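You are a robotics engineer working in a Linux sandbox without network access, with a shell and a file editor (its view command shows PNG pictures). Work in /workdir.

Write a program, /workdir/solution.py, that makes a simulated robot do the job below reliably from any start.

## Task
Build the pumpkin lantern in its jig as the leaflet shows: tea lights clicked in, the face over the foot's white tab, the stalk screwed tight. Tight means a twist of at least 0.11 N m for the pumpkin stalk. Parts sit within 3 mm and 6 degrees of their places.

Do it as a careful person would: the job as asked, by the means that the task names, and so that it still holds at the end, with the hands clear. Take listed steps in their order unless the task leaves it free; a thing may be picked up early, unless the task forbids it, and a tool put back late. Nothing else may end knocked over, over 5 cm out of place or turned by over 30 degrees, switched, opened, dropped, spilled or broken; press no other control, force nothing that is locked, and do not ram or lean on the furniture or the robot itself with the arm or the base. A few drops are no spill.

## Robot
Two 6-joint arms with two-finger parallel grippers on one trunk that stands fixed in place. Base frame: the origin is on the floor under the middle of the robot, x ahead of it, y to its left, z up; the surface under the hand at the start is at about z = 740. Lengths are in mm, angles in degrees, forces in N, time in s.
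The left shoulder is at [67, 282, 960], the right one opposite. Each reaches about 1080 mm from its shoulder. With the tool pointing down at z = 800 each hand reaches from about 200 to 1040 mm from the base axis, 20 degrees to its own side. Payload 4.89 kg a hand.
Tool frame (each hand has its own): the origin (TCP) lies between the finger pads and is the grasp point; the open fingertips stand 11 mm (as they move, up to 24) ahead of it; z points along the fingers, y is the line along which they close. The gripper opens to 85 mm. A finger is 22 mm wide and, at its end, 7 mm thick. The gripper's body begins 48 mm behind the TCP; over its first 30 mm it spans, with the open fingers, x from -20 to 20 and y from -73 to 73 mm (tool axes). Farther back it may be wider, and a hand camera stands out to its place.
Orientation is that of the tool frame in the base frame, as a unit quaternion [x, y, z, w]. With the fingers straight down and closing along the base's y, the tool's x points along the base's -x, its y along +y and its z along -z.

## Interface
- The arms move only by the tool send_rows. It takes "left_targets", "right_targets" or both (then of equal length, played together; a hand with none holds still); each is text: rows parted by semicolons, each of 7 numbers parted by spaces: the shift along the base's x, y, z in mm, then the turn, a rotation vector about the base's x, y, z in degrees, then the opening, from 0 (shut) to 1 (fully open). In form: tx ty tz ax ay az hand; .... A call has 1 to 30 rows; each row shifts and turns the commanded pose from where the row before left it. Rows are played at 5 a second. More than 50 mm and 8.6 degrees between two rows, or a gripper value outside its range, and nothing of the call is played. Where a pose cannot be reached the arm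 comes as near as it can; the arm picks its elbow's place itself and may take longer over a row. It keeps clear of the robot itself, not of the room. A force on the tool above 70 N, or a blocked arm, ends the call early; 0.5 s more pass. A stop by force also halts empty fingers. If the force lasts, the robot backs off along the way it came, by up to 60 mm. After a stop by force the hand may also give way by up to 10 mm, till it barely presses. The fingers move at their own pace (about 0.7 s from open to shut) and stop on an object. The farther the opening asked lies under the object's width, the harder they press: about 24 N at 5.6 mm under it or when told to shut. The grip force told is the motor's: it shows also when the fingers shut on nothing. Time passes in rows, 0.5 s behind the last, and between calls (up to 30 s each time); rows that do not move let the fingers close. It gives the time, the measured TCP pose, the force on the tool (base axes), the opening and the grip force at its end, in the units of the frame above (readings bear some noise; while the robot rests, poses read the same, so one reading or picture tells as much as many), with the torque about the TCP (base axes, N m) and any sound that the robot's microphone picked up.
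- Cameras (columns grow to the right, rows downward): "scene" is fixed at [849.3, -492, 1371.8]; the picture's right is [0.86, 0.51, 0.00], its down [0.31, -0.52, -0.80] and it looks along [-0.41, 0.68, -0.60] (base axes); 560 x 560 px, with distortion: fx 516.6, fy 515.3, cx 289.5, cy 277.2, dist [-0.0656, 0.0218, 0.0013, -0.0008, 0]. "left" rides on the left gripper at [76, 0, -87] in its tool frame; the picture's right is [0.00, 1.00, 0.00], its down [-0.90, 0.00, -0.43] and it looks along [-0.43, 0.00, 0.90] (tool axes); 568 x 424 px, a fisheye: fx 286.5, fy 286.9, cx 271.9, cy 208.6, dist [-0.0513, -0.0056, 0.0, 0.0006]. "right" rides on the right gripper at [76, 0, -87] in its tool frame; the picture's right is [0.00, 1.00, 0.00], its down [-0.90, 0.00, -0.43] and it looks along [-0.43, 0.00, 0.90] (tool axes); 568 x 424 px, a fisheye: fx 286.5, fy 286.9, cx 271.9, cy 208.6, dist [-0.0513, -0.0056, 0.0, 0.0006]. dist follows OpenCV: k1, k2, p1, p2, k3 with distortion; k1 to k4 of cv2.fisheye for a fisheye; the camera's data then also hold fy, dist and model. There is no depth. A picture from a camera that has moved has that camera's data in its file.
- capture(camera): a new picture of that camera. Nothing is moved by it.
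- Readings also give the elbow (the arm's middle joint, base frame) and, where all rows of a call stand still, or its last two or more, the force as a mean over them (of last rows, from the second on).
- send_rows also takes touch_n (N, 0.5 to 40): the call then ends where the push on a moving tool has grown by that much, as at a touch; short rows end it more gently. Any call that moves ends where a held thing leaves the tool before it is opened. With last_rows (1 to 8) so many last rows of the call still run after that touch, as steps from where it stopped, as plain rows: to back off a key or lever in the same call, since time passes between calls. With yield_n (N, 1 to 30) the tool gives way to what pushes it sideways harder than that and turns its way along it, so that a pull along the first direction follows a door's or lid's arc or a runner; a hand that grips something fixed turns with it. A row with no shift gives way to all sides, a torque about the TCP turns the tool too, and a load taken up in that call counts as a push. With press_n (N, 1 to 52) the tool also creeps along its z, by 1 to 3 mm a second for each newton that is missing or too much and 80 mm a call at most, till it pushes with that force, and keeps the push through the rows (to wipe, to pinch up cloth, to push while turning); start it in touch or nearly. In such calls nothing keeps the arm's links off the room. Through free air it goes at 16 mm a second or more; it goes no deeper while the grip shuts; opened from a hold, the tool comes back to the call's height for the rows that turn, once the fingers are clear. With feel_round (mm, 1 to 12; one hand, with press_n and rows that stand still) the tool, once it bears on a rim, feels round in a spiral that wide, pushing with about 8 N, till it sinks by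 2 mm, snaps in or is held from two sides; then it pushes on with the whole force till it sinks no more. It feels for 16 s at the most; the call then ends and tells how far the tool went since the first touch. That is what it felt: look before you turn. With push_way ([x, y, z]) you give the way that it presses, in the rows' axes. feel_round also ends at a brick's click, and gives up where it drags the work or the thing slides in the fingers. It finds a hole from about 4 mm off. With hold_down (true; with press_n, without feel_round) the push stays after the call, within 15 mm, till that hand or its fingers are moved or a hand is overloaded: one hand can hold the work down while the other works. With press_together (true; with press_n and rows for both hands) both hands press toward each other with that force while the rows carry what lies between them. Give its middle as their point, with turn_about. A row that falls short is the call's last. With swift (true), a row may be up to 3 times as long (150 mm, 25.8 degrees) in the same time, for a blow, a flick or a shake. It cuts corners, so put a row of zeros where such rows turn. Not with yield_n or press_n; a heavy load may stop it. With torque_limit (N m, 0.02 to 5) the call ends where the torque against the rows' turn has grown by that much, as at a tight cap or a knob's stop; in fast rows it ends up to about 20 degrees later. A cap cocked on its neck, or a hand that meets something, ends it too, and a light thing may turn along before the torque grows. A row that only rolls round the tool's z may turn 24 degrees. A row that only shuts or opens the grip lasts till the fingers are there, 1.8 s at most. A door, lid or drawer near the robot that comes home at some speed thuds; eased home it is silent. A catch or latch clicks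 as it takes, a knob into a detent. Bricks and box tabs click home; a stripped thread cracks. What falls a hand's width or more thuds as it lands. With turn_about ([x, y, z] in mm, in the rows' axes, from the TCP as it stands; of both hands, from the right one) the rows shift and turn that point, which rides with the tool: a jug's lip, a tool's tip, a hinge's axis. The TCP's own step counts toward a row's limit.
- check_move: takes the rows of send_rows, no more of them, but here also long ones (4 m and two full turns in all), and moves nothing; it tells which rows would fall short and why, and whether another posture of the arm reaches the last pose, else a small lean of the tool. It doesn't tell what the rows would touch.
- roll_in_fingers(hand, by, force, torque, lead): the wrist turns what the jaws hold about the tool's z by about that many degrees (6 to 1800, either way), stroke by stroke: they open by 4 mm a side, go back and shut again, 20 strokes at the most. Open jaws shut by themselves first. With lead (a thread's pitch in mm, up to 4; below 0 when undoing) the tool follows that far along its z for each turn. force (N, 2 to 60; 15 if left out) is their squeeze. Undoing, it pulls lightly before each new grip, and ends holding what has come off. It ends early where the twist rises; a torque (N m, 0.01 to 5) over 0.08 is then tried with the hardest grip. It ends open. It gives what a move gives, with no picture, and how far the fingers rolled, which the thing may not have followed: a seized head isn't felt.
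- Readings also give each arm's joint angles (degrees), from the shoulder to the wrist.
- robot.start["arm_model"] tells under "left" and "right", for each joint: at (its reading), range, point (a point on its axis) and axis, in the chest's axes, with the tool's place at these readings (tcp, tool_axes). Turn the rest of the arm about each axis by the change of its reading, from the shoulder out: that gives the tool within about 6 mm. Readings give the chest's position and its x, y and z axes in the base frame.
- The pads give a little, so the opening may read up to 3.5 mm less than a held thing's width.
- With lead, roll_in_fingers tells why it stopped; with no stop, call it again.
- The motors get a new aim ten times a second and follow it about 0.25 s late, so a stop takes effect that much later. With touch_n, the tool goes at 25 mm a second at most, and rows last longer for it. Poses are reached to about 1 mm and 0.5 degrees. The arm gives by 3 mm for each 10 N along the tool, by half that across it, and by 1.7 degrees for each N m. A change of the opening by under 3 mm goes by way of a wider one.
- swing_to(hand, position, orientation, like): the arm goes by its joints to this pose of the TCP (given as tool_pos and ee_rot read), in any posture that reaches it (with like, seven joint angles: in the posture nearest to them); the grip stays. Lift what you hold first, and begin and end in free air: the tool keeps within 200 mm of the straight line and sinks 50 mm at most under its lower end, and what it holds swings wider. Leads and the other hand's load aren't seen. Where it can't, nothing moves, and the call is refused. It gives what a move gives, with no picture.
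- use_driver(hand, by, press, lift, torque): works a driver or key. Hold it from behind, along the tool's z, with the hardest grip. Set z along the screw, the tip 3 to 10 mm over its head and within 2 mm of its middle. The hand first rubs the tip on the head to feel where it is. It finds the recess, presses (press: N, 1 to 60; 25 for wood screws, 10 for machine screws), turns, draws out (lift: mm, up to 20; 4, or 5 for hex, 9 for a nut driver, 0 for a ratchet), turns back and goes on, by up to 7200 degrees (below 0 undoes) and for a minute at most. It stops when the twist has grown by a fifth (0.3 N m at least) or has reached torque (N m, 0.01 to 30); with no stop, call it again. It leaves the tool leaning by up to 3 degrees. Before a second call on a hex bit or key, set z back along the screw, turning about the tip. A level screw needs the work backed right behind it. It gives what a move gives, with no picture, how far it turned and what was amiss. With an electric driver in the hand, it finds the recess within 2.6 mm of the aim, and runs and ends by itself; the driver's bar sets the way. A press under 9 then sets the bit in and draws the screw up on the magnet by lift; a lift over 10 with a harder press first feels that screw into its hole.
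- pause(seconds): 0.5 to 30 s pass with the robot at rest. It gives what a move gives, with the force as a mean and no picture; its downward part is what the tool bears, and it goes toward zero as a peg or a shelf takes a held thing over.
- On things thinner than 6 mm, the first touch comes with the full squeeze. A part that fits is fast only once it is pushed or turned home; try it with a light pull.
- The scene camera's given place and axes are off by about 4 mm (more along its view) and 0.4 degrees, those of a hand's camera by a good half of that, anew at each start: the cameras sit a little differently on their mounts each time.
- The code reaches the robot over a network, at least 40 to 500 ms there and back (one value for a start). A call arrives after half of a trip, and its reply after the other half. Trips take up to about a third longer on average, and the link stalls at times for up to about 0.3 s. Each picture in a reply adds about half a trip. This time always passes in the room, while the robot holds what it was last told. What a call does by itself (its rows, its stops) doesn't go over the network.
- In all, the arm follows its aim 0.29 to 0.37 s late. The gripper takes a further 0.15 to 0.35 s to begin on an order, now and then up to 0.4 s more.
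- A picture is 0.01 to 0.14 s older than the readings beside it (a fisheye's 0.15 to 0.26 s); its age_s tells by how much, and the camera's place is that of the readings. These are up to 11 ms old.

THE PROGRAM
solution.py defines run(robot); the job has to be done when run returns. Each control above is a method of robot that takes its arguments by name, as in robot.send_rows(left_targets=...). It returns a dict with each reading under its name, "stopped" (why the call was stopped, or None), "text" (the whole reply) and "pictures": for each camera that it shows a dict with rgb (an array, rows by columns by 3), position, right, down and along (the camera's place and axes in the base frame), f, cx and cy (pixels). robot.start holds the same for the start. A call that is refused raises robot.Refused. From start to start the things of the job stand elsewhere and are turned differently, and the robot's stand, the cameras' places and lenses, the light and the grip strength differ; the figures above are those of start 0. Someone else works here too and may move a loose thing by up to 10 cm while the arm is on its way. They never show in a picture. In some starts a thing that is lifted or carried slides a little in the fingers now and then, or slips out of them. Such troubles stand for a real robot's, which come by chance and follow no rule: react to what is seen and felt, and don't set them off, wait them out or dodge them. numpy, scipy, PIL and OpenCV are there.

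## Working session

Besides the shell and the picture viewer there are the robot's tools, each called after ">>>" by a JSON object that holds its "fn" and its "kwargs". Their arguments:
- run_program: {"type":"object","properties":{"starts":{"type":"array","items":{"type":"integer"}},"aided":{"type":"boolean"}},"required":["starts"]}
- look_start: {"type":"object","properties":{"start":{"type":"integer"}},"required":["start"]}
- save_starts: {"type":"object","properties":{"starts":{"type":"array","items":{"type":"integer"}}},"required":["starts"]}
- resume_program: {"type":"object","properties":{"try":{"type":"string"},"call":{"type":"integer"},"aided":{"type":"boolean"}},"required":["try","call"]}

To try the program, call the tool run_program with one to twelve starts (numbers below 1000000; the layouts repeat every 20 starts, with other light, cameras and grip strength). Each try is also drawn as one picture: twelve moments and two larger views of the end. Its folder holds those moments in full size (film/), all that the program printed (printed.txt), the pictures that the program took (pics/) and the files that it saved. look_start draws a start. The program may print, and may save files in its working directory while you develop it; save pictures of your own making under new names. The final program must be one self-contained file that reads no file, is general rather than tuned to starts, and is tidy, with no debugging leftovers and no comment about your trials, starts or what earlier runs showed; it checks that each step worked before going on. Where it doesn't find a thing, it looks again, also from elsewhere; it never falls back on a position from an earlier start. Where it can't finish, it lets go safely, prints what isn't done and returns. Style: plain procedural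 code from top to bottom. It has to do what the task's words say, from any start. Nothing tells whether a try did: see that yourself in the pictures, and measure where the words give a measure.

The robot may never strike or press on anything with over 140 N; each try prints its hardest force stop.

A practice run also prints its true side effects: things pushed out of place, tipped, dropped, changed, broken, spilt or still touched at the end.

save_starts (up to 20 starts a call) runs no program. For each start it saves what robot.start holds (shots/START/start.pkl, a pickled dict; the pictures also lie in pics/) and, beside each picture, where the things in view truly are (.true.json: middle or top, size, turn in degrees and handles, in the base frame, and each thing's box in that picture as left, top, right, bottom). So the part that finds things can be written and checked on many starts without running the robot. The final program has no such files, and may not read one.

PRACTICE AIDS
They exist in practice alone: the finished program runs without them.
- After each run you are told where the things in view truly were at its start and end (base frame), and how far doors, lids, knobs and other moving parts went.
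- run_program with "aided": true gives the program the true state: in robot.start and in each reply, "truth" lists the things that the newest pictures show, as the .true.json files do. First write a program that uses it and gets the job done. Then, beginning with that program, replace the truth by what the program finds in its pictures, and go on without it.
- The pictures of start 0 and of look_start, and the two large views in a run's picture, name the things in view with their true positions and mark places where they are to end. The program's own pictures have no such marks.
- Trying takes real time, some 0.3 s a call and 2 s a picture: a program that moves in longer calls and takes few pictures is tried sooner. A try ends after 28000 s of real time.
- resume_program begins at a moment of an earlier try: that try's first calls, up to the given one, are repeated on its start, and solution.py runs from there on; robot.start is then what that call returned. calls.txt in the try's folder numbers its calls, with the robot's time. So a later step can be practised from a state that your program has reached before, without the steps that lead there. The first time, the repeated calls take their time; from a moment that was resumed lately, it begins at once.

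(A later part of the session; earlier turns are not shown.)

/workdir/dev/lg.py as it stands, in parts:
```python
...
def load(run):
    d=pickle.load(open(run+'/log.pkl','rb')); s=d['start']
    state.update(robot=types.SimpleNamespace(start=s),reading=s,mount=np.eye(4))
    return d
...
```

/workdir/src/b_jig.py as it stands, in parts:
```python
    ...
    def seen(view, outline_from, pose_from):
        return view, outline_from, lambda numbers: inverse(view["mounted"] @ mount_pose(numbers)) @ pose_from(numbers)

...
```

>>> {"fn": "run_program", "kwargs": {"starts": [0,1,2,3,4,5,6,7,8,9], "aided": true}}

```text
start 0: the program ran to its end; ended at 589 s after 265 calls; force stops 0; side effects: none; picture: runs/013_start0/film.png
truly, at the start (base frame, mm): pumpkin shell middle [463.0, 272.0, 786.0], turned -10.0 degrees; pumpkin lid middle [428.0, 84.0, 748.0], turned 122.0 degrees; leaf collar middle [584.0, -50.0, 744.0], turned 114.0 degrees; tea light middle [662.0, -89.0, 759.0], turned -173.0 degrees; tea light middle [716.0, -33.0, 759.0], turned 58.0 degrees; pumpkin stalk middle [485.0, 3.0, 756.0], turned -135.0 degrees; ball of twine middle [522.0, 418.0, 776.0], turned -46.0 degrees; ghost middle [813.0, -233.0, 778.0], turned -45.0 degrees; lantern foot middle [588.0, 143.0, 811.0], turned -45.0 degrees; house side middle [866.0, -180.0, 779.0], turned -45.0 degrees; leaflet middle [792.0, 275.0, 873.0], turned -49.0 degrees; door gable middle [919.0, -127.0, 811.0], turned -45.0 degrees; slotted block middle [866.0, -180.0, 748.0], turned -45.0 degrees
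truly, at the end (base frame, mm): pumpkin shell middle [598.0, 152.0, 800.0], turned -45.0 degrees; pumpkin lid middle [597.0, 151.0, 848.0], turned 65.0 degrees; leaf collar middle [595.0, 152.0, 860.0], turned 173.0 degrees; tea light middle [615.0, 135.0, 775.0], turned 59.0 degrees; tea light middle [580.0, 169.0, 775.0], turned 143.0 degrees; pumpkin stalk middle [598.0, 152.0, 881.0], turned -50.0 degrees; lantern foot middle [588.0, 143.0, 811.0], turned -44.0 degrees; leaflet middle [792.0, 275.0, 873.0], turned -49.0 degrees; ball of twine middle [522.0, 418.0, 776.0], turned -46.0 degrees
tea light t 36.7 | tea light t 58.1 | The tea light is not where it was; looking around. | tea light t 124.7 | shell t 181.6 | lid t 249.4 | collar t 307.5 | stalk t 361.3 | done
wall 1032 cpu 15 sim 589 calls 265 pics 48

start 1: the program ran to its end; ended at 595 s after 251 calls; force stops 0; side effects: none; picture: runs/013_start1/film.png
truly, at the start (base frame, mm): pumpkin shell middle [409.0, 108.0, 786.0], turned 122.0 degrees; pumpkin lid middle [478.0, -59.0, 748.0], turned -101.0 degrees; leaf collar middle [564.0, -105.0, 744.0], turned 42.0 degrees; tea light middle [608.0, -191.0, 759.0], turned 172.0 degrees; tea light middle [659.0, -116.0, 759.0], turned 86.0 degrees; pumpkin stalk middle [760.0, -270.0, 756.0], turned -14.0 degrees; ball of twine middle [554.0, 302.0, 776.0], turned -49.0 degrees; lantern foot middle [624.0, 37.0, 811.0], turned -45.0 degrees; ball of twine middle [343.0, 598.0, 1067.0], turned -85.0 degrees
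truly, at the end (base frame, mm): pumpkin shell middle [632.0, 46.0, 800.0], turned -45.0 degrees; pumpkin lid middle [633.0, 46.0, 848.0], turned -62.0 degrees; leaf collar middle [633.0, 49.0, 860.0], turned 100.0 degrees; tea light middle [651.0, 29.0, 775.0], turned 135.0 degrees; tea light middle [615.0, 64.0, 775.0], turned -179.0 degrees; pumpkin stalk middle [633.0, 46.0, 881.0], turned 180.0 degrees; lantern foot middle [624.0, 37.0, 811.0], turned -44.0 degrees; leaflet middle [845.0, 187.0, 873.0], turned -40.0 degrees; ball of twine middle [554.0, 302.0, 776.0], turned -49.0 degrees
tea light t 36.2 | tea light t 102.5 | tea light t 118.3 | The tea light is not where it was; looking around. | shell t 184.0 | lid t 250.6 | collar t 312.2 | stalk t 379.6 | done
wall 1001 cpu 15 sim 595 calls 251 pics 49

start 2: the program ran to its end; ended at 539 s after 241 calls; force stops 0; side effects: none; picture: runs/013_start2/film.png
truly, at the start (base frame, mm): pumpkin shell middle [366.0, 43.0, 786.0], turned -72.0 degrees; pumpkin lid middle [567.0, -155.0, 748.0], turned 82.0 degrees; leaf collar middle [690.0, -173.0, 744.0], turned 70.0 degrees; tea light middle [489.0, -114.0, 759.0], turned -129.0 degrees; tea light middle [760.0, -51.0, 759.0], turned 121.0 degrees; pumpkin stalk middle [649.0, -282.0, 756.0], turned 26.0 degrees; ghost middle [813.0, -375.0, 778.0], turned -45.0 degrees; house side middle [866.0, -322.0, 779.0], turned -45.0 degrees; ball of twine middle [515.0, 236.0, 776.0], turned -42.0 degrees; door gable middle [919.0, -269.0, 811.0], turned -45.0 degrees; slotted block middle [866.0, -322.0, 748.0], turned -45.0 degrees; lantern foot middle [588.0, 1.0, 811.0], turned -45.0 degrees; house roof middle [916.0, -548.0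, 789.0], turned -45.0 degrees
truly, at the end (base frame, mm): pumpkin shell middle [597.0, 12.0, 800.0], turned -45.0 degrees; pumpkin lid middle [597.0, 11.0, 848.0], turned 162.0 degrees; leaf collar middle [596.0, 14.0, 860.0], turned 102.0 degrees; tea light middle [580.0, 28.0, 775.0], turned -69.0 degrees; tea light middle [615.0, -7.0, 775.0], turned -92.0 degrees; pumpkin stalk middle [598.0, 11.0, 881.0], turned 109.0 degrees; lantern foot middle [588.0, 1.0, 811.0], turned -44.0 degrees; ball of twine middle [515.0, 236.0, 776.0], turned -42.0 degrees; leaflet middle [840.0, 151.0, 873.0], turned -57.0 degrees
tea light t 33.0 | tea light t 99.5 | shell t 150.6 | lid t 208.1 | collar t 261.4 | stalk t 306.0 | done
wall 914 cpu 14 sim 539 calls 241 pics 44

start 3: the program ran to its end; ended at 540 s after 233 calls; force stops 0; side effects: none; picture: runs/013_start3/film.png
truly, at the start (base frame, mm): pumpkin shell middle [520.0, 265.0, 786.0], turned -55.0 degrees; pumpkin lid middle [291.0, 23.0, 748.0], turned -103.0 degrees; leaf collar middle [497.0, -71.0, 744.0], turned -97.0 degrees; tea light middle [355.0, 141.0, 759.0], turned -40.0 degrees; tea light middle [503.0, -217.0, 759.0], turned -22.0 degrees; pumpkin stalk middle [425.0, -46.0, 756.0], turned -89.0 degrees; door gable middle [560.0, -340.0, 811.0], turned -90.0 degrees; ball of twine middle [649.0, 318.0, 776.0], turned -97.0 degrees; house side middle [485.0, -340.0, 779.0], turned -90.0 degrees; lantern foot middle [517.0, 85.0, 811.0], turned -90.0 degrees; slotted block middle [485.0, -340.0, 748.0], turned -90.0 degrees; ghost middle [410.0, -340.0, 778.0], turned -90.0 degrees; leaflet middle [844.0, 36.0, 873.0], turned -98.0 degrees
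truly, at the end (base frame, mm): pumpkin shell middle [529.0, 84.0, 800.0], turned -89.0 degrees; pumpkin lid middle [530.0, 85.0, 848.0], turned 91.0 degrees; leaf collar middle [530.0, 82.0, 860.0], turned -89.0 degrees; tea light middle [530.0, 60.0, 775.0], turned 158.0 degrees; tea light middle [530.0, 110.0, 775.0], turned -67.0 degrees; pumpkin stalk middle [530.0, 85.0, 881.0], turned 4.0 degrees; lantern foot middle [517.0, 85.0, 811.0], turned -90.0 degrees; ball of twine middle [649.0, 318.0, 776.0], turned -97.0 degrees; leaflet middle [844.0, 36.0, 873.0], turned -98.0 degrees
tea light t 33.9 | tea light t 104.3 | shell t 158.1 | lid t 216.7 | collar t 278.6 | stalk t 331.8 | RuntimeError('the stalk does not sit right')
wall 956 cpu 14 sim 540 calls 233 pics 44

start 4: the program ran to its end; ended at 610 s after 250 calls; force stops 0; side effects: none; picture: runs/013_start4/film.png
truly, at the start (base frame, mm): pumpkin shell middle [499.0, 237.0, 786.0], turned -10.0 degrees; pumpkin lid middle [419.0, 102.0, 748.0], turned -25.0 degrees; leaf collar middle [792.0, 67.0, 744.0], turned -105.0 degrees; tea light middle [753.0, -156.0, 759.0], turned 17.0 degrees; tea light middle [781.0, -60.0, 759.0], turned -78.0 degrees; pumpkin stalk middle [547.0, 36.0, 756.0], turned -51.0 degrees; ball of twine middle [571.0, 369.0, 776.0], turned -46.0 degrees; ghost middle [849.0, -269.0, 778.0], turned -45.0 degrees; lantern foot middle [624.0, 107.0, 811.0], turned -45.0 degrees; house side middle [902.0, -216.0, 779.0], turned -45.0 degrees; slotted block middle [902.0, -216.0, 748.0], turned -45.0 degrees; door gable middle [955.0, -163.0, 811.0], turned -45.0 degrees
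truly, at the end (base frame, mm): pumpkin shell middle [633.0, 116.0, 800.0], turned -43.0 degrees; pumpkin lid middle [633.0, 116.0, 848.0], turned -77.0 degrees; leaf collar middle [631.0, 116.0, 860.0], turned 172.0 degrees; tea light middle [651.0, 99.0, 775.0], turned -40.0 degrees; tea light middle [615.0, 134.0, 775.0], turned 22.0 degrees; pumpkin stalk middle [633.0, 117.0, 881.0], turned 61.0 degrees; lantern foot middle [624.0, 107.0, 811.0], turned -44.0 degrees; ball of twine middle [571.0, 369.0, 776.0], turned -46.0 degrees; leaflet middle [869.0, 273.0, 873.0], turned -51.0 degrees
tea light t 38.9 | tea light t 110.9 | shell t 168.6 | lid t 233.9 | collar t 295.6 | collar t 333.8 | stalk t 396.8 | done
wall 990 cpu 15 sim 610 calls 250 pics 49

start 5: the program ran to its end; ended at 253 s after 139 calls; force stops 0; side effects: none; picture: runs/013_start5/film.png
truly, at the start (base frame, mm): pumpkin shell middle [540.0, -30.0, 786.0], turned 130.0 degrees; pumpkin lid middle [374.0, 182.0, 748.0], turned 49.0 degrees; leaf collar middle [800.0, -113.0, 744.0], turned 153.0 degrees; tea light middle [504.0, 183.0, 759.0], turned -153.0 degrees; tea light middle [707.0, -39.0, 759.0], turned -141.0 degrees; pumpkin stalk middle [795.0, 105.0, 756.0], turned 86.0 degrees; ball of twine middle [529.0, 327.0, 776.0], turned -56.0 degrees; ghost middle [849.0, -269.0, 778.0], turned -45.0 degrees; house side middle [902.0, -216.0, 779.0], turned -45.0 degrees; lantern foot middle [624.0, 107.0, 811.0], turned -45.0 degrees; slotted block middle [902.0, -216.0, 748.0], turned -45.0 degrees; door gable middle [955.0, -163.0, 811.0], turned -45.0 degrees; house roof middle [951.0, -442.0, 789.0], turned -45.0 degrees
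truly, at the end (base frame, mm): pumpkin shell middle [633.0, 116.0, 800.0], turned -41.0 degrees; pumpkin lid middle [374.0, 182.0, 748.0], turned 49.0 degrees; leaf collar middle [800.0, -113.0, 744.0], turned 153.0 degrees; tea light middle [616.0, 134.0, 775.0], turned 159.0 degrees; tea light middle [651.0, 99.0, 775.0], turned 88.0 degrees; pumpkin stalk middle [795.0, 105.0, 756.0], turned 86.0 degrees; lantern foot middle [624.0, 107.0, 811.0], turned -45.0 degrees; ball of twine middle [529.0, 327.0, 776.0], turned -56.0 degrees; leaflet middle [905.0, 272.0, 873.0], turned -53.0 degrees
tea light t 34.5 | tea light t 56.5 | The tea light is not where it was; looking around. | tea light t 121.9 | shell t 182.2 | RuntimeError('the shell does not sit right')
wall 391 cpu 11 sim 252 calls 139 pics 33

start 6: the program ran to its end; ended at 625 s after 248 calls; force stops 0; side effects: none; picture: runs/013_start6/film.png
truly, at the start (base frame, mm): pumpkin shell middle [437.0, 180.0, 786.0], turned -46.0 degrees; pumpkin lid middle [321.0, 60.0, 748.0], turned -1.0 degrees; leaf collar middle [614.0, -74.0, 744.0], turned -10.0 degrees; tea light middle [460.0, -18.0, 759.0], turned 17.0 degrees; tea light middle [520.0, -115.0, 759.0], turned -96.0 degrees; pumpkin stalk middle [735.0, -67.0, 756.0], turned 96.0 degrees; lantern foot middle [588.0, 72.0, 811.0], turned -45.0 degrees; ball of twine middle [532.0, 344.0, 776.0], turned -54.0 degrees; ghost middle [813.0, -304.0, 778.0], turned -45.0 degrees; house side middle [866.0, -251.0, 779.0], turned -45.0 degrees; slotted block middle [866.0, -251.0, 748.0], turned -45.0 degrees; door gable middle [919.0, -198.0, 811.0], turned -45.0 degrees
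truly, at the end (base frame, mm): pumpkin shell middle [597.0, 80.0, 800.0], turned -45.0 degrees; pumpkin lid middle [597.0, 81.0, 848.0], turned -150.0 degrees; leaf collar middle [597.0, 78.0, 860.0], turned -116.0 degrees; tea light middle [615.0, 64.0, 775.0], turned -92.0 degrees; tea light middle [580.0, 99.0, 775.0], turned 14.0 degrees; pumpkin stalk middle [597.0, 81.0, 881.0], turned -146.0 degrees; lantern foot middle [588.0, 72.0, 811.0], turned -44.0 degrees; leaflet middle [830.0, 214.0, 873.0], turned -27.0 degrees; ball of twine middle [532.0, 344.0, 776.0], turned -54.0 degrees
tea light t 39.1 | tea light t 116.2 | tea light t 130.0 | The tea light is not where it was; looking around. | shell t 206.8 | lid t 274.8 | collar t 344.9 | stalk t 405.4 | done
wall 989 cpu 16 sim 625 calls 248 pics 49

start 7: the program ran to its end; ended at 559 s after 228 calls; force stops 0; side effects: none; picture: runs/013_start7/film.png
truly, at the start (base frame, mm): pumpkin shell middle [463.0, 131.0, 786.0], turned -10.0 degrees; pumpkin lid middle [685.0, -121.0, 748.0], turned -7.0 degrees; leaf collar middle [758.0, 71.0, 744.0], turned 4.0 degrees; tea light middle [768.0, -160.0, 759.0], turned -113.0 degrees; tea light middle [609.0, -229.0, 759.0], turned 55.0 degrees; pumpkin stalk middle [812.0, -60.0, 756.0], turned 42.0 degrees; ghost middle [813.0, -375.0, 778.0], turned -45.0 degrees; lantern foot middle [588.0, 1.0, 811.0], turned -45.0 degrees; house side middle [866.0, -322.0, 779.0], turned -45.0 degrees; door gable middle [919.0, -269.0, 811.0], turned -45.0 degrees; slotted block middle [866.0, -322.0, 748.0], turned -45.0 degrees; ball of twine middle [545.0, 246.0, 776.0], turned -81.0 degrees; ball of twine middle [308.0, 562.0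, 1067.0], turned -85.0 degrees
truly, at the end (base frame, mm): pumpkin shell middle [596.0, 10.0, 800.0], turned -44.0 degrees; pumpkin lid middle [597.0, 11.0, 848.0], turned -55.0 degrees; leaf collar middle [599.0, 9.0, 860.0], turned -43.0 degrees; tea light middle [615.0, -7.0, 775.0], turned -10.0 degrees; pumpkin stalk middle [598.0, 11.0, 881.0], turned -179.0 degrees; lantern foot middle [588.0, 1.0, 811.0], turned -44.0 degrees; ball of twine middle [545.0, 246.0, 776.0], turned -81.0 degrees; leaflet middle [799.0, 247.0, 873.0], turned -46.0 degrees
tea light t 36.0 | tea light t 95.4 | tea light t 109.2 | The tea light is not where it was; looking around. | shell t 178.2 | lid t 233.3 | collar t 289.6 | stalk t 345.8 | done
wall 948 cpu 15 sim 559 calls 228 pics 48

start 8: the program ran to its end; ended at 552 s after 251 calls; force stops 0; side effects: none; picture: runs/013_start8/film.png
truly, at the start (base frame, mm): pumpkin shell middle [424.0, -120.0, 786.0], turned -88.0 degrees; pumpkin lid middle [272.0, -155.0, 748.0], turned 67.0 degrees; leaf collar middle [295.0, -286.0, 744.0], turned 77.0 degrees; tea light middle [324.0, -378.0, 759.0], turned 107.0 degrees; tea light middle [470.0, -538.0, 759.0], turned 83.0 degrees; pumpkin stalk middle [547.0, -477.0, 756.0], turned 131.0 degrees; ball of twine middle [626.0, -54.0, 776.0], turned -86.0 degrees; door gable middle [510.0, -690.0, 811.0], turned -90.0 degrees; house side middle [435.0, -690.0, 779.0], turned -90.0 degrees; ghost middle [360.0, -690.0, 778.0], turned -90.0 degrees; slotted block middle [435.0, -690.0, 748.0], turned -90.0 degrees; lantern foot middle [467.0, -265.0, 811.0], turned -90.0 degrees; leaflet middle [729.0, -352.0, 873.0], turned -85.0 degrees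; garden base middle [480.0, -885.0, 748.0], turned -90.0 degrees; house roof middle [310.0, -885.0, 789.0], turned -90.0 degrees
truly, at the end (base frame, mm): pumpkin shell middle [480.0, -266.0, 800.0], turned -89.0 degrees; pumpkin lid middle [480.0, -265.0, 848.0], turned -63.0 degrees; leaf collar middle [483.0, -265.0, 860.0], turned -18.0 degrees; tea light middle [480.0, -290.0, 775.0], turned -42.0 degrees; tea light middle [480.0, -240.0, 775.0], turned 154.0 degrees; pumpkin stalk middle [480.0, -265.0, 881.0], turned -77.0 degrees; lantern foot middle [467.0, -265.0, 811.0], turned -89.0 degrees; ball of twine middle [626.0, -54.0, 776.0], turned -86.0 degrees; leaflet middle [729.0, -352.0, 873.0], turned -85.0 degrees
tea light t 34.4 | tea light t 96.8 | SLID tea light [-0.7, 0.0, 4.3, -0.1, 0.2, -0.0] 0.94 | shell t 149.6 | lid t 205.9 | collar t 266.9 | collar t 299.9 | stalk t 349.3 | done
wall 989 cpu 15 sim 551 calls 251 pics 47

start 9: the program ran to its end; ended at 659 s after 287 calls; force stops 0; side effects: none; picture: runs/013_start9/film.png
truly, at the start (base frame, mm): pumpkin shell middle [428.0, 161.0, 786.0], turned -82.0 degrees; pumpkin lid middle [538.0, 59.0, 748.0], turned -128.0 degrees; leaf collar middle [859.0, -3.0, 744.0], turned -17.0 degrees; tea light middle [730.0, 0.0, 759.0], turned -53.0 degrees; tea light middle [671.0, -179.0, 759.0], turned 43.0 degrees; pumpkin stalk middle [587.0, -85.0, 756.0], turned -151.0 degrees; ball of twine middle [582.0, 347.0, 776.0], turned -53.0 degrees; lantern foot middle [659.0, 143.0, 811.0], turned -45.0 degrees; ball of twine middle [378.0, 704.0, 1067.0], turned -85.0 degrees
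truly, at the end (base frame, mm): pumpkin shell middle [668.0, 152.0, 800.0], turned -48.0 degrees; pumpkin lid middle [668.0, 152.0, 848.0], turned -95.0 degrees; leaf collar middle [671.0, 153.0, 860.0], turned 28.0 degrees; tea light middle [650.0, 169.0, 775.0], turned -10.0 degrees; tea light middle [686.0, 135.0, 775.0], turned 126.0 degrees; pumpkin stalk middle [668.0, 152.0, 881.0], turned -13.0 degrees; lantern foot middle [659.0, 143.0, 811.0], turned -44.0 degrees; ball of twine middle [582.0, 347.0, 776.0], turned -53.0 degrees; leaflet middle [924.0, 337.0, 873.0], turned -52.0 degrees
tea light t 34.5 | SLID tea light [-1.1, 0.3, 5.2, -0.1, 0.8, -0.0] 0.93 | tea light t 96.9 | shell t 155.3 | The shell slipped out of the fingers. | shell t 187.3 | The shell is not where it was; looking around. | lid t 263.4 | collar t 319.0 | collar t 354.9 | stalk t 406.8 | stalk t 439.2 | The stalk is not where it was; looking around. | done
wall 1124 cpu 19 sim 658 calls 287 pics 59
```

```bash
cd /workdir; for i in 0 1 2 3 4 5 6 7 8 9; do echo == $i; grep  "lower\|nudge\|tilt\|home\|^tea\|^shell" runs/013_start$i/out.txt | sed '/^shell/,$d' | cut -c1-110 | tr -s ' ' ; done
```

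```text
== 0
tea light t 36.7
tea light t 58.1
 lower [0. 0.] off [ 0.39 -0.23 0.6 ] True snap
 home [ 0.19 -0.53 0.1 ] snap
tea light t 124.7
 lower [0. 0.] off [-0.24 0.01 0.1 ] True snap
 home [-0.14 0.01 0.1 ] snap
== 1
tea light t 36.2
 lower [0. 0.] off [-0.33 -0.06 0.2 ] True snap
 home [-0.23 -0.06 0.2 ] snap
tea light t 102.5
tea light t 118.3
 lower [0. 0.] off [ 0.22 0.18 -0.2 ] True snap
 home [ 0.22 0.18 -0.3 ] snap
== 2
tea light t 33.0
 lower [0. 0.] off [0.06 0.04 4.9 ] True 
 nudge True off [0.66 0.04 0.2 ] snap stopped in row 3 (right hand): it sank and bears again, or is held fro
 tilt [ 0.6 0.3 -0.6 -0. -1.1 -0. ]
 home [ 0.76 -0.06 0.2 ] snap
tea light t 99.5
 lower [0. 0.] off [-0.58 -0.23 -0. ] True snap
 home [-0.28 -0.33 -0.1 ] snap
== 3
tea light t 33.9
 lower [0. 0.] off [-0.34 -0.25 0.2 ] True snap
 home [-0.24 0.15 0.1 ] snap
tea light t 104.3
 lower [0. 0.] off [ 0.64 -0.31 5. ] True 
 nudge False off [0.14 0.19 0.1 ] snap stopped in row 16 (right hand): the force on the tool changed by as m
 tilt [-0.3 0.2 0.2 -0.3 -0.4 -0. ]
 home [0.44 0.59 0. ] snap
== 4
tea light t 38.9
 lower [0. 0.] off [-0.11 -0.98 5.3 ] True 
 nudge True off [ 0.49 -0.38 -0.1 ] snap stopped in row 3 (right hand): it sank and bears again, or is held 
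 tilt [ 0.3 -0.2 0.3 0.3 -1.5 0. ]
 home [ 0.59 -0.38 -0.1 ] snap
tea light t 110.9
 lower [0. 0.] off [ 1.06 -0.51 5.4 ] True 
 nudge False off [ 0.36 -0.21 0.2 ] snap stopped in row 16 (right hand): the force on the tool changed by a
 tilt [ 0.2 0.2 -0.5 -0.5 -1.5 -0. ]
 home [ 0.36 -0.11 0.2 ] snap
== 5
tea light t 34.5
tea light t 56.5
 lower [0. 0.] off [0.96 0.29 4.8 ] True 
 nudge True off [ 0.86 -0.11 0.1 ] snap stopped in row 3 (right hand): it sank and bears again, or is held 
 tilt [ 0.3 -0.2 -0. 0.3 -1.9 0. ]
 home [ 0.86 -0.21 0.1 ] snap
tea light t 121.9
 lower [0. 0.] off [0.91 0.61 4.6 ] True 
 nudge False off [ 0.81 0.11 -0.1 ] snap stopped in row 15 (right hand): the force on the tool changed by a
 tilt [ 0.1 0.2 -0.3 -0.5 -1. -0. ]
 home [ 0.91 0.21 -0.1 ] snap
== 6
tea light t 39.1
 lower [0. 0.] off [-0.81 -1.26 5.6 ] True 
 nudge True off [ 0.19 -0.26 0.1 ] snap stopped in row 3 (right hand): it sank and bears again, or is held 
 tilt [ 0.5 0.2 -0.5 0. -1.2 0. ]
 home [ 0.39 -0.06 0.1 ] snap
tea light t 116.2
tea light t 130.0
 lower [0. 0.] off [0.26 0.86 0.2 ] True snap
 home [-0.74 0.66 0. ] snap
== 7
tea light t 36.0
 lower [0. 0.] off [-0.17 0.2 0.1 ] True snap
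 home [-0.07 0.3 0. ] snap
tea light t 95.4
tea light t 109.2
 lower [0. 0.] off [0.27 0.1 0. ] True snap
 home [0.27 0.1 0. ] snap
== 8
tea light t 34.4
 lower [0. 0.] off [0.37 0.58 0.2 ] True snap
 home [0.37 0.28 0.2 ] snap
tea light t 96.8
 lower [0. 0.] off [0.17 0.1 0.52] True snap
 home [ 0.67 -0.2 0.42] snap
== 9
tea light t 34.5
 lower [0. 0.] off [ 0.27 -0.01 -0.32] True snap
 home [ 0.47 -0.01 -0.72] snap
tea light t 96.9
 lower [0. 0.] off [-0.23 -0.75 4.9 ] True 
 nudge False off [ 0.57 -0.35 -0.3 ] snap None
 tilt [ 0.3 0.1 -0.6 -0.3 -1.4 -0. ]
 home [ 0.57 -0.35 -0.2 ] snap
```

```bash
cd /workdir; for i in 0 1 2 3 4 5 6 7 8 9; do echo == $i; sed -n '/^stalk/,$p' runs/013_start$i/out.txt | grep -v "cand\|grasp\|foot"| cut -c1-130 | tr -s ' ' ; done; grep -h "face\|sits shell" runs/013_*/out.txt | paste - - 
```

```text
== 0
stalk t 361.3
 hover [485.73 2.48] 0.85
 gripped [0.04 0.01 0. ] 0.85 w 24.7 [ 0.23 -0.2 36.1 ]
 hold [0.44, -0.24, -0.11, 0.38, 0.81, 0.0] 0.71 w 24.7
 lower [0. 0.] off [-0.46 -0.27 2.5 ] True 
 lower [0.9 0. ] off [0.84 0.63 2.8 ] True 
 lower [0.5 0.8] off [-0.36 0.83 -0.1 ] True 
 stroke 317 touch -0.1 sank 1.1 None
 stroke 317 touch -1.2 sank 1.2 None
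 rolled 1060.0 126.0 None None
 rolled 465.0 124.4 the twist at the wrist rose to the torque asked for None
 sits stalk [-2.28 0.46] 0.82 turned 0.0
done
== 1
stalk t 379.6
 hover [ 758.65 -270.02] 0.75
 gripped [-0.36 -0.27 0. ] 0.85 w 24.1 [-0.56 -0.32 35.9 ]
 hold [-0.47, 0.18, -0.21, 0.09, -0.03, 0.0] 0.77 w 24.1
 lower [0. 0.] off [ 0.21 -0.43 2.8 ] True 
 lower [0.9 0. ] off [ 0.91 0.47 -0.1 ] True 
 stroke 315 touch -0.1 sank 0.9 None
 stroke 314 touch -1.4 sank 0.7 None
 rolled 1060.0 126.7 None None
 rolled 463.0 125.1 the twist at the wrist rose to the torque asked for None
 sits stalk [-0.22 -0.04] 0.82 turned 0.0
done
== 2
stalk t 306.0
 hover [ 649.01 -283.22] 0.79
 gripped [-0.84 0.37 0. ] 0.85 w 24.5 [-0.36 0.41 35.9 ]
 hold [-0.11, -0.11, 0.09, -0.22, -0.09, 0.0] 0.78 w 24.5
 lower [0. 0.] off [0.18 0.39 3.3 ] True 
 lower [0.9 0. ] off [ 0.68 -0.61 2.7 ] True 
 lower [0.5 0.8] off [0.68 0.89 3.3 ] True 
 lower [-0.4 0.8] off [-0.52 0.59 2.9 ] True 
 lower [-0.9 0. ] off [-0.82 -0.21 2.6 ] True 
 lower [-0.5 -0.8] off [-0.62 -0.61 0.1 ] True 
 stroke 315 touch -0.1 sank 1.1 None
 stroke 315 touch -2.0 sank 1.2 None
 rolled 1060.0 126.0 None None
 rolled 464.0 124.4 the twist at the wrist rose to the torque asked for None
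 sits stalk [-0.17 -0.25] 0.88 turned 0.0
done
== 3
stalk t 331.8
 hover [425.08 -46.82] 0.81
 gripped [-0.15 -0.16 -0. ] 0.8 w 23.6 [-0.61 -0.09 35.8 ]
 hold [0.38, 0.1, 0.26, 0.01, 0.29, 0.0] 0.8 w 23.6
 lower [0. 0.] off [ 0.57 -0.32 0.2 ] True 
 stroke 313 touch -0.1 sank 1.2 None
 stroke 313 touch 0.0 sank 1.1 None
 rolled 1060.0 126.0 None None
 rolled 462.0 124.4 the twist at the wrist rose to the torque asked for None
 sits stalk [-3.48 -0.09] 0.82 turned 0.0
 build_step:1048 < run:1074 < run:1107
RuntimeError('the stalk does not sit right')
== 4
stalk t 396.8
 hover [546.85 35.1 ] 0.79
 gripped [-0.34 -0.05 0. ] 0.56 w 23.1 [-0.63 -0.05 35.3 ]
 hold [0.11, -0.1, -0.31, -0.19, 1.36, -0.0] 0.68 w 23.1
 lower [0. 0.] off [ 0.16 -0.47 -0.1 ] True 
 stroke 313 touch -0.3 sank 0.7 None
 stroke 313 touch -0.8 sank 1.0 None
 rolled 1060.0 126.6 None None
 rolled 463.0 125.0 the twist at the wrist rose to the torque asked for None
 sits stalk [-1.01 -0.5 ] 0.85 turned 0.0
done
== 5
== 6
stalk t 405.4
 hover [734.76 -67.89] 0.85
 gripped [-0.38 0.21 0. ] 0.72 w 24.9 [-0.11 0.24 37. ]
 hold [0.06, -0.11, -0.01, -0.27, 0.11, -0.0] 0.68 w 24.9
 lower [0. 0.] off [0.6 0.1 0.3] True 
 stroke 316 touch -0.3 sank 0.7 None
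 stroke 316 touch -0.7 sank 1.1 None
 rolled 1060.0 126.5 None None
 rolled 463.0 124.9 the twist at the wrist rose to the torque asked for None
 sits stalk [-1.39 -0.08] 0.85 turned 0.0
done
== 7
stalk t 345.8
 hover [810.74 -60.37] 0.79
 gripped [-0.62 -0.05 -0. ] 0.8 w 24.1 [-0.52 -0.06 35.9 ]
 hold [-0.3, -0.11, -0.26, 0.06, -0.03, 0.0] 0.88 w 24.1
 lower [0. 0.] off [0.05 0.7 1.8 ] True 
 stroke 317 touch -1.7 sank 1.0 None
 stroke 317 touch -0.9 sank 1.0 None
 rolled 1060.0 126.3 None None
 rolled 463.0 124.7 the twist at the wrist rose to the torque asked for None
 sits stalk [-0.1 -1.39] 0.9 turned 0.0
done
== 8
stalk t 349.3
 hover [ 546.52 -477.57] 0.81
 gripped [-0.29 -0.32 0. ] 0.86 w 24.7 [-0.21 -0.41 36.7 ]
 hold [0.3, 0.41, -0.18, -0.22, 1.04, 0.0] 0.74 w 24.7
 lower [0. 0.] off [0.27 0.26 0.1 ] True 
 stroke 317 touch -0.2 sank 0.8 None
 stroke 317 touch -1.0 sank 1.2 None
 rolled 1070.0 126.3 None None
 rolled 477.0 124.6 the twist at the wrist rose to the torque asked for None
 sits stalk [-0.2 -0.16] 0.9 turned 0.0
done
== 9
stalk t 406.8
 hover [588.1 -84.5] 0.88
stalk t 439.2
The stalk is not where it was; looking around.
 hover [586.56 3.76] 0.85
 gripped [-0.4 0.22 0. ] 0.82 w 25.0 [-0.22 0.04 36.3 ]
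 hold [0.53, -0.23, 0.03, 0.58, 0.39, -0.0] 0.75 w 25.0
 lower [0. 0.] off [-0.09 0.32 0.4 ] True 
 stroke 315 touch -0.2 sank 1.0 None
 stroke 316 touch -0.4 sank 0.7 None
 rolled 1060.0 126.6 None None
 rolled 461.0 125.0 the twist at the wrist rose to the torque asked for None
 sits stalk [-0.64 -0.43] 0.9 turned 0.0
done
   face -10.0 0.87	   sits shell [-0.    1.55] 1.0 turned -0.1
   face 122.5 0.88	   sits shell [-0.89  1.52] 1.0 turned -0.1
   face -72.5 0.86	   sits shell [-0.75  1.28] 1.0 turned 0.1
   face -56.0 0.9	   sits shell [0.66 0.47] 0.99 turned 1.0
   face -11.0 0.89	   sits shell [0.15 0.51] 0.98 turned 0.9
   face 131.5 0.8	   sits shell [0.11 0.89] 0.98 turned 4.1
   face -46.0 0.8	   sits shell [0.4  1.07] 0.99 turned 0.4
   face -10.0 0.85	   sits shell [-0.5   0.07] 0.96 turned 0.1
   face -88.5 0.85	   sits shell [-0.19  1.  ] 1.0 turned 0.6
   face -81.5 0.84	   face -78.5 0.87
   sits shell [-0.44  1.33] 1.0 turned -2.9	
```

```bash
cd /workdir; cat > dev/t10.py <<'E'
from lg import *
# true history of loose things per picture
run=sys.argv[1]; d=load(run); last={}
for i,l in enumerate(d['log']):
    for t in l['truth'] or []:
        if len(sys.argv)>2 and sys.argv[2] not in t['name']: continue
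        k=t['name']; seen=last.setdefault(k,[])
        key=(*t['centre'],t['yaw'])
        if not any(np.abs(np.subtract(key,s)).max()<1.5 for s in seen):
            seen.append(key)
            if i>6: print(i,l['n'],l['r']['t'],l['tag'][:30],k,t['centre'],t['yaw'],{a:b for a,b in t.items() if a not in('name','centre','yaw','box','size')} or '')
E
for i in 0 1 5 6 7; do echo == $i; OMP_NUM_THREADS=1 python3 dev/t10.py runs/013_start$i tea; grep "^tea\|hover\|cand tea\|The" runs/013_start$i/out.txt | head -14 | tr -s ' ' | tr '\n' '|'; echo; done; OMP_NUM_THREADS=1 python3 dev/t10.py runs/013_start5 shell; sed -n '/^shell/,$p' runs/013_start5/out.txt;  OMP_NUM_THREADS=1 python3 dev/t10.py runs/013_start9; sed -n '/^shell/,/^lid/p' runs/013_start9/out.txt
```

```text
== 0
9 30 58.1 grasp/build_step/run tea light [706.0, -114.0, 759.0] 180.0 {'tilt': 0, 'foot_top_z': [740.0, 778.0]}
16 51 94.3 check_hold/put_in/build_step tea light [615.0, 134.0, 931.0] 59.0 {'tilt': 0, 'foot_top_z': [912.0, 950.0]}
17 66 124.7 look_from/look_at/inspect tea light [615.0, 134.0, 775.0] 59.0 {'tilt': 0, 'foot_top_z': [756.0, 794.0]}
22 82 152.8 check_hold/put_in/build_step tea light [577.0, 170.0, 930.0] 141.0 {'tilt': 0, 'foot_top_z': [911.0, 949.0]}
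23 96 181.6 look_from/look_at/inspect tea light [580.0, 169.0, 775.0] 142.0 {'tilt': 0, 'foot_top_z': [756.0, 794.0]}
 cand tea light [662. -88.4] 0.85 0.87| cand tea light [716. -32.8] 0.79 0.88|tea light t 36.7| cand tea light [662.7 -88.4] 0.88 0.74| hover [662.12 -87.59] 0.08|tea light t 58.1|The tea light is not where it was; looking around.| cand tea light [716.1 -32.5] 0.83 0.9| cand tea light [ 706.3 -113.6] 0.79 0.81| hover [ 706.9 -113.61] 0.71|tea light t 124.7| cand tea light [716.2 -32.8] 0.92 0.7| hover [715.99 -32.84] 0.84| hover [463.63 272.84] 1.0|
== 1
11 39 72.9 check_hold/put_in/build_step tea light [650.0, 27.0, 931.0] 135.0 {'tilt': 0, 'foot_top_z': [912.0, 950.0]}
12 53 102.5 look_from/look_at/inspect tea light [650.0, 28.0, 775.0] 134.0 {'tilt': 0, 'foot_top_z': [756.0, 794.0]}
15 61 118.3 grasp/build_step/run tea light [632.0, -160.0, 759.0] 89.0 {'tilt': 0, 'foot_top_z': [740.0, 778.0]}
22 82 156.6 check_hold/put_in/build_step tea light [616.0, 63.0, 930.0] -180.0 {'tilt': 1, 'foot_top_z': [910.0, 949.0]}
23 94 184.0 look_from/look_at/inspect tea light [615.0, 63.0, 775.0] -180.0 {'tilt': 0, 'foot_top_z': [756.0, 794.0]}
 cand tea light [ 607.2 -191.9] 0.66 0.82| cand tea light [ 657.7 -116.7] 0.63 0.8|tea light t 36.2| hover [ 608.4 -191.3] 0.71|tea light t 102.5| cand tea light [ 658.4 -115.9] 0.74 0.69| hover [ 657.38 -117.29] 0.07|tea light t 118.3|The tea light is not where it was; looking around.| cand tea light [ 632.2 -159.7] 0.69 0.72| hover [ 632.6 -159.57] 0.72| hover [408.58 108.02] 0.98| hover [478.26 -59.53] 0.99| hover [ 561.79 -107.7 ] 0.75|
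== 5
9 30 56.5 grasp/build_step/run tea light [768.0, -19.0, 759.0] -148.0 {'tilt': 0, 'foot_top_z': [740.0, 778.0]}
10 33 60.2 look_from/look_at/locate tea light [783.0, -14.0, 759.0] -147.0 {'tilt': 0, 'foot_top_z': [740.0, 778.0]}
16 54 94.2 check_hold/put_in/build_step tea light [650.0, 99.0, 931.0] 89.0 {'tilt': 0, 'foot_top_z': [912.0, 950.0]}
17 64 111.7 lower_into/put_in/build_step tea light [651.0, 100.0, 775.0] 88.0 {'tilt': 0, 'foot_top_z': [756.0, 794.0]}
23 86 149.7 check_hold/put_in/build_step tea light [614.0, 134.0, 929.0] 159.0 {'tilt': 0, 'foot_top_z': [910.0, 948.0]}
24 98 171.7 lower_into/put_in/build_step tea light [616.0, 134.0, 775.0] 159.0 {'tilt': 0, 'foot_top_z': [756.0, 794.0]}
 cand tea light [706.3 -38.7] 0.75 0.88| cand tea light [502.7 183.3] 0.74 0.89|tea light t 34.5| cand tea light [706.8 -39.4] 0.84 0.71| hover [705.75 -39.02] 0.09|tea light t 56.5|The tea light is not where it was; looking around.| cand tea light [783.1 -13.6] 0.85 0.88| hover [783.79 -13.53] 0.9|tea light t 121.9| cand tea light [503.3 182.6] 0.81 0.77| hover [502.79 183.33] 0.9| hover [540.26 -30.33] 1.0|
== 6
11 42 85.9 check_hold/put_in/build_step tea light [614.0, 63.0, 931.0] -92.0 {'tilt': 0, 'foot_top_z': [912.0, 951.0]}
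12 50 104.1 lower_into/put_in/build_step tea light [615.0, 63.0, 775.0] -92.0 {'tilt': 0, 'foot_top_z': [756.0, 794.0]}
16 64 130.0 grasp/build_step/run tea light [518.0, -29.0, 759.0] -90.0 {'tilt': 0, 'foot_top_z': [740.0, 778.0]}
23 86 173.5 check_hold/put_in/build_step tea light [581.0, 98.0, 931.0] 13.0 {'tilt': 0, 'foot_top_z': [912.0, 951.0]}
24 101 206.8 look_from/look_at/inspect tea light [579.0, 99.0, 775.0] 13.0 {'tilt': 0, 'foot_top_z': [756.0, 794.0]}
 cand tea light [460.1 -18.1] 0.82 0.86| cand tea light [ 519.5 -115.1] 0.79 0.88|tea light t 39.1| cand tea light [460.6 -18. ] 0.82 0.7| hover [460.43 -17.57] 0.74|tea light t 116.2| cand tea light [ 519.8 -114.3] 0.87 0.76| hover [ 516.49 -114.75] 0.08|tea light t 130.0|The tea light is not where it was; looking around.| cand tea light [518.1 -28.3] 0.84 0.82| hover [518.11 -28.57] 0.74| hover [436.67 180.85] 0.96| hover [320.88 59.6 ] 1.0|
== 7
11 37 70.6 check_hold/put_in/build_step tea light [614.0, -8.0, 931.0] -10.0 {'tilt': 0, 'foot_top_z': [912.0, 950.0]}
12 47 95.4 look_from/look_at/inspect tea light [615.0, -7.0, 775.0] -10.0 {'tilt': 0, 'foot_top_z': [756.0, 794.0]}
15 55 109.2 grasp/build_step/run tea light [694.0, -219.0, 759.0] -118.0 {'tilt': 0, 'foot_top_z': [740.0, 778.0]}
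22 76 148.5 check_hold/put_in/build_step tea light [579.0, 29.0, 931.0] 1.0 {'tilt': 0, 'foot_top_z': [912.0, 951.0]}
23 90 178.2 look_from/look_at/inspect tea light [579.0, 28.0, 775.0] 1.0 {'tilt': 0, 'foot_top_z': [756.0, 794.0]}
 cand tea light [ 607.9 -228.8] 0.87 0.87| cand tea light [ 767.5 -159.9] 0.84 0.89| cand tea light [978.1 498.1] 0.53 0.83|tea light t 36.0| cand tea light [ 608.7 -228.6] 0.91 0.72| hover [ 609.18 -228.88] 0.66|tea light t 95.4| cand tea light [ 767.4 -160. ] 0.91 0.76| hover [ 769.65 -162.65] 0.06|tea light t 109.2|The tea light is not where it was; looking around.| cand tea light [ 693.7 -219. ] 0.85 0.84| hover [ 694.55 -218.97] 0.8| hover [462.98 131.31] 0.99|
31 122 217.8 check_hold/put_in/build_step pumpkin shell [633.0, 117.0, 935.0] -41.0 {'tilt': 0, 'foot_top_z': [888.0, 982.0]}
32 139 252.5 look_from/look_at/inspect pumpkin shell [633.0, 116.0, 800.0] -41.0 {'tilt': 0, 'foot_top_z': [754.0, 847.0]}
shell t 182.2
   cand shell [539.6 -29.4] 0.99 0.85
   face 131.5 0.8
   grasp shell cost 2.82 yaw -11 direct True
   hover [540.26 -30.33] 1.0
   gripped [-0.64 -0.09  0.  ] 0.68 w 57.7 [ -0.15  -0.51 102.2 ]
   hold [-0.43, -0.14, 0.27, -0.04, -0.44, -0.0] 1.0 w 57.2
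   lower [0. 0.] off [-0.63 -0.88  0.6 ] True 
   home [-0.43 -0.38  0.4 ] 
   foot [633.25 116.48 -45.12] 1.0
   sits shell [0.11 0.89] 0.98 turned 4.1
   build_step:1048 < run:1074 < run:1107
RuntimeError('the shell does not sit right')
7 25 43.7 look_from/look_at/locate house roof [986.0, -407.0, 789.0] -45.0 {'tilt': 0, 'foot_top_z': [740.0, 837.0]}
11 38 68.3 check_hold/put_in/build_step tea light [684.0, 136.0, 925.0] 126.0 {'tilt': 0, 'foot_top_z': [906.0, 944.0]}
12 50 96.9 look_from/look_at/inspect tea light [685.0, 135.0, 775.0] 125.0 {'tilt': 0, 'foot_top_z': [756.0, 794.0]}
17 66 125.5 check_hold/put_in/build_step tea light [650.0, 171.0, 931.0] -10.0 {'tilt': 0, 'foot_top_z': [912.0, 950.0]}
18 75 145.4 lower_into/put_in/build_step tea light [651.0, 169.0, 775.0] -10.0 {'tilt': 0, 'foot_top_z': [756.0, 794.0]}
24 103 190.8 look_from/look_at/locate pumpkin shell [415.0, 152.0, 786.0] -79.0 {'tilt': 0, 'foot_top_z': [740.0, 833.0]}
30 123 229.7 check_hold/put_in/build_step pumpkin shell [668.0, 152.0, 932.0] -49.0 {'tilt': 0, 'foot_top_z': [885.0, 979.0]}
31 138 263.4 look_from/look_at/inspect pumpkin shell [668.0, 152.0, 800.0] -48.0 {'tilt': 0, 'foot_top_z': [754.0, 847.0]}
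36 153 288.8 check_hold/put_in/build_step pumpkin lid [668.0, 151.0, 924.0] -95.0 {'tilt': 0, 'foot_top_z': [917.0, 932.0]}
37 168 319.0 look_from/look_at/inspect pumpkin lid [668.0, 152.0, 848.0] -95.0 {'tilt': 0, 'foot_top_z': [841.0, 856.0]}
40 176 331.4 grasp/build_step/run garden base [1107.0, -286.0, 748.0] -45.0 {'tilt': 0, 'foot_top_z': [740.0, 756.0]}
40 176 331.4 grasp/build_step/run leaflet [1297.0, -96.0, 873.0] -45.0 {'tilt': 0, 'foot_top_z': [740.0, 1005.0]}
42 190 358.7 look_from/look_at/locate leaf collar [711.0, -28.0, 744.0] -12.0 {'tilt': 0, 'foot_top_z': [740.0, 749.0]}
46 203 380.4 check_hold/put_in/build_step leaf collar [670.0, 154.0, 921.0] 28.0 {'tilt': 0, 'foot_top_z': [917.0, 926.0]}
47 218 406.8 look_from/look_at/inspect leaf collar [671.0, 153.0, 860.0] 27.0 {'tilt': 0, 'foot_top_z': [856.0, 865.0]}
51 237 444.3 look_from/look_at/locate pumpkin stalk [588.0, 4.0, 756.0] -166.0 {'tilt': 0, 'foot_top_z': [740.0, 772.0]}
57 258 484.3 check_hold/put_in/build_step pumpkin stalk [668.0, 154.0, 925.0] 3.0 {'tilt': 1, 'foot_top_z': [908.0, 941.0]}
58 287 658.4 look_from/look_at/inspect pumpkin stalk [668.0, 152.0, 881.0] -13.0 {'tilt': 0, 'foot_top_z': [865.0, 897.0]}
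shell t 155.3
   cand shell [427.6 161.2] 1.0 0.93
   face -81.5 0.84
   grasp shell cost 0.54 yaw 118 direct True
   hover [427.43 161.11] 0.98
   gripped [-0.06 -0.13 -0.  ] 0.97 w 57.7 [ -0.46  -0.24 103.6 ]
The shell slipped out of the fingers.
shell t 187.3
The shell is not where it was; looking around.
   cand shell [415.  152.6] 1.0 0.8
   face -78.5 0.87
   grasp shell cost 3.42 yaw -102 direct True
   hover [415.25 151.54] 0.95
   gripped [-0.11 -0.1   0.  ] 0.94 w 57.8 [ -0.12   0.19 102.8 ]
   hold [0.46, 0.06, 1.1, -0.1, -0.21, 0.0] 0.99 w 57.8
   lower [0. 0.] off [ 0.27 -0.4   1.4 ] True 
   home [ 0.37 -0.5   1.4 ] 
   foot [668.74 152.26 -45.13] 0.98
   sits shell [-0.44  1.33] 1.0 turned -2.9
lid t 263.4
```

```bash
cd /workdir; grep -n -B7 -A4 "left the\|leaves\|has left" runs/013_start9/moves.txt | cut -c1-330 | head -40; awk '$1>=222 && $1<=236 {p=1} p{print} $1>=236 && $1+0>0 && $1<400 {exit}' runs/013_start9/moves.txt | cut -c1-200 | head -30
```

```text
143-95 send_rows {'right_targets': (2, '-0.176 -0.321 -0.024 -0.059 -0.098 -0.037 0.876')} 
144-    t 179.0 [427.8, 160.6, 842.4] F [0.5, -0.6, 0.0] T [0.0, 0.0, 0.01] w 74.6 0.1 q7 -71.4  
145-96 send_rows {'right_targets': (2, '-0.241 0.329 0.106 -0.059 -0.098 -0.037 0.876')} 
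146-    t 180.3 [427.7, 160.6, 843.4] F [0.3, -0.6, 0.2] T [0.0, -0.01, -0.03] w 74.6 0.0 q7 -71.4  
147-97 send_rows {'right_targets': (2, '0.000 0.000 0.000 0.000 0.000 0.000 0.000')} 
148-    t 182.8 [427.7, 160.6, 843.6] F [0.0, -0.5, 1.0] T [-0.01, -0.02, 0.02] w 57.7 33.1 q7 -71.3  
149-99 send_rows {'right_targets': (16, '0.000 0.000 29.280 0.000 0.000 0.000 0.000')} 
150:    t 185.6 [489.6, 160.6, 991.3] F [-2.0, -1.4, 0.9] T [0.04, -0.21, -0.01] w 0.1 27.5 q7 -84.9 stopped in row 10 (right hand): the held thing left the tool; the commanded pose is now the measured one {'stopped in row 10 (right hand)': 'the held thing left the tool; the commanded pose is now the measured one'}
151-100 send_rows {'right_targets': (4, '0.000 0.000 0.000 0.000 0.000 0.000 0.000')} 
152-    t 187.3 [486.3, 159.7, 989.2] F [0.2, 0.3, 0.2] T [-0.02, -0.04, -0.02] w 0.1 27.4 q7 -83.7  
153-101 send_rows {'right_targets': (8, '0.000 0.000 0.000 0.000 0.000 0.000 0.000')} 
154-    t 189.8 [486.9, 141.3, 1000.1] F [-0.5, -0.2, -0.2] T [0.02, 0.0, 0.02] w 0.1 27.6 q7 -48.3  
222 send_rows {'right_targets': (13, '0.000 0.000 0.000 0.000 0.000 0.000 0.400')} 
    t 414.4 [570.3, -81.4, 1000.2] F [-0.3, -0.1, 0.0] T [0.01, -0.02, 0.0] w 33.7 0.1 q7 25.6  
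223 send_rows {'right_targets': (1, '0.000 0.000 0.000 0.000 0.000 0.000 0.400')} 
    t 415.5 [570.2, -81.4, 1000.2] F [0.2, 0.4, 0.1] T [0.03, 0.0, -0.01] w 33.7 0.0 q7 25.6  
225 send_rows {'right_targets': (28, '0.000 0.000 0.000 0.000 0.000 0.000 0.494')} 
    t 424.6 [587.0, -86.1, 826.3] F [-0.3, 0.2, 0.0] T [-0.02, -0.01, 0.02] w 41.6 0.0 q7 -152.5  
227 send_rows {'right_targets': (2, '1.189 1.117 -14.242 -0.008 -0.114 0.056 0.494')} 
    t 426.1 [587.6, -83.8, 812.0] F [-0.6, -0.4, 0.3] T [0.0, -0.01, 0.0] w 41.6 0.1 q7 -152.3  
228 send_rows {'right_targets': (11, '0.033 -0.046 -3.605 0.000 0.000 0.006 0.494'), 'touch_n': 4} 
    t 429.2 [588.2, -82.7, 776.5] F [-0.2, 0.1, -0.3] T [0.01, 0.0, 0.01] w 41.6 0.1 q7 -152.2  
229 send_rows {'right_targets': (2, '-0.063 -1.171 -0.372 0.000 0.000 0.056 0.494')} 
    t 430.5 [587.2, -83.9, 775.7] F [1.3, 0.1, 0.2] T [0.02, -0.01, 0.0] w 41.6 0.0 q7 -152.3  
230 send_rows {'right_targets': (2, '0.587 -0.391 0.148 0.000 0.000 0.056 0.494')} 
    t 431.7 [588.3, -84.0, 775.7] F [-0.2, -0.4, 0.1] T [0.02, -0.02, -0.02] w 41.6 0.0 q7 -152.8  
231 send_rows {'right_targets': (2, '-0.128 -0.326 0.148 0.000 0.000 -0.401 0.494')} 
    t 433.0 [588.5, -84.7, 775.5] F [-0.3, 0.0, 0.0] T [-0.02, 0.0, -0.01] w 41.6 0.1 q7 -152.4  
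232 send_rows {'right_targets': (2, '0.000 0.000 0.000 0.000 0.000 0.000 0.000')} 
    t 435.1 [588.5, -84.7, 775.5] F [-0.4, 0.4, -0.1] T [0.0, -0.01, -0.02] w 0.0 24.7 q7 -152.4  
233 send_rows {'right_targets': (2, '0.000 0.000 0.000 0.000 0.000 0.000 0.435')} 
    t 437.1 [588.5, -84.7, 775.5] F [0.0, 0.5, -0.6] T [-0.01, -0.02, -0.02] w 36.8 0.1 q7 -152.4  
234 send_rows {'right_targets': (6, '0.000 0.000 33.900 0.000 0.000 0.000 0.435')} 
    t 439.2 [586.8, -85.2, 944.8] F [0.3, 0.5, -0.2] T [0.05, 0.03, 0.01] w 36.8 0.0 q7 -152.4  
235 send_rows {'right_targets': (16, '-0.595 -0.175 0.130 0.000 0.000 0.000 0.435')} 
    t 443.3 [582.0, -102.4, 1000.6] F [-0.2, 1.2, -0.5] T [0.0, 0.01, 0.02] w 36.8 0.1 q7 -49.4  
236 send_rows {'right_targets': (1, '0.000 0.000 0.000 0.000 0.000 0.000 0.435')} 
```

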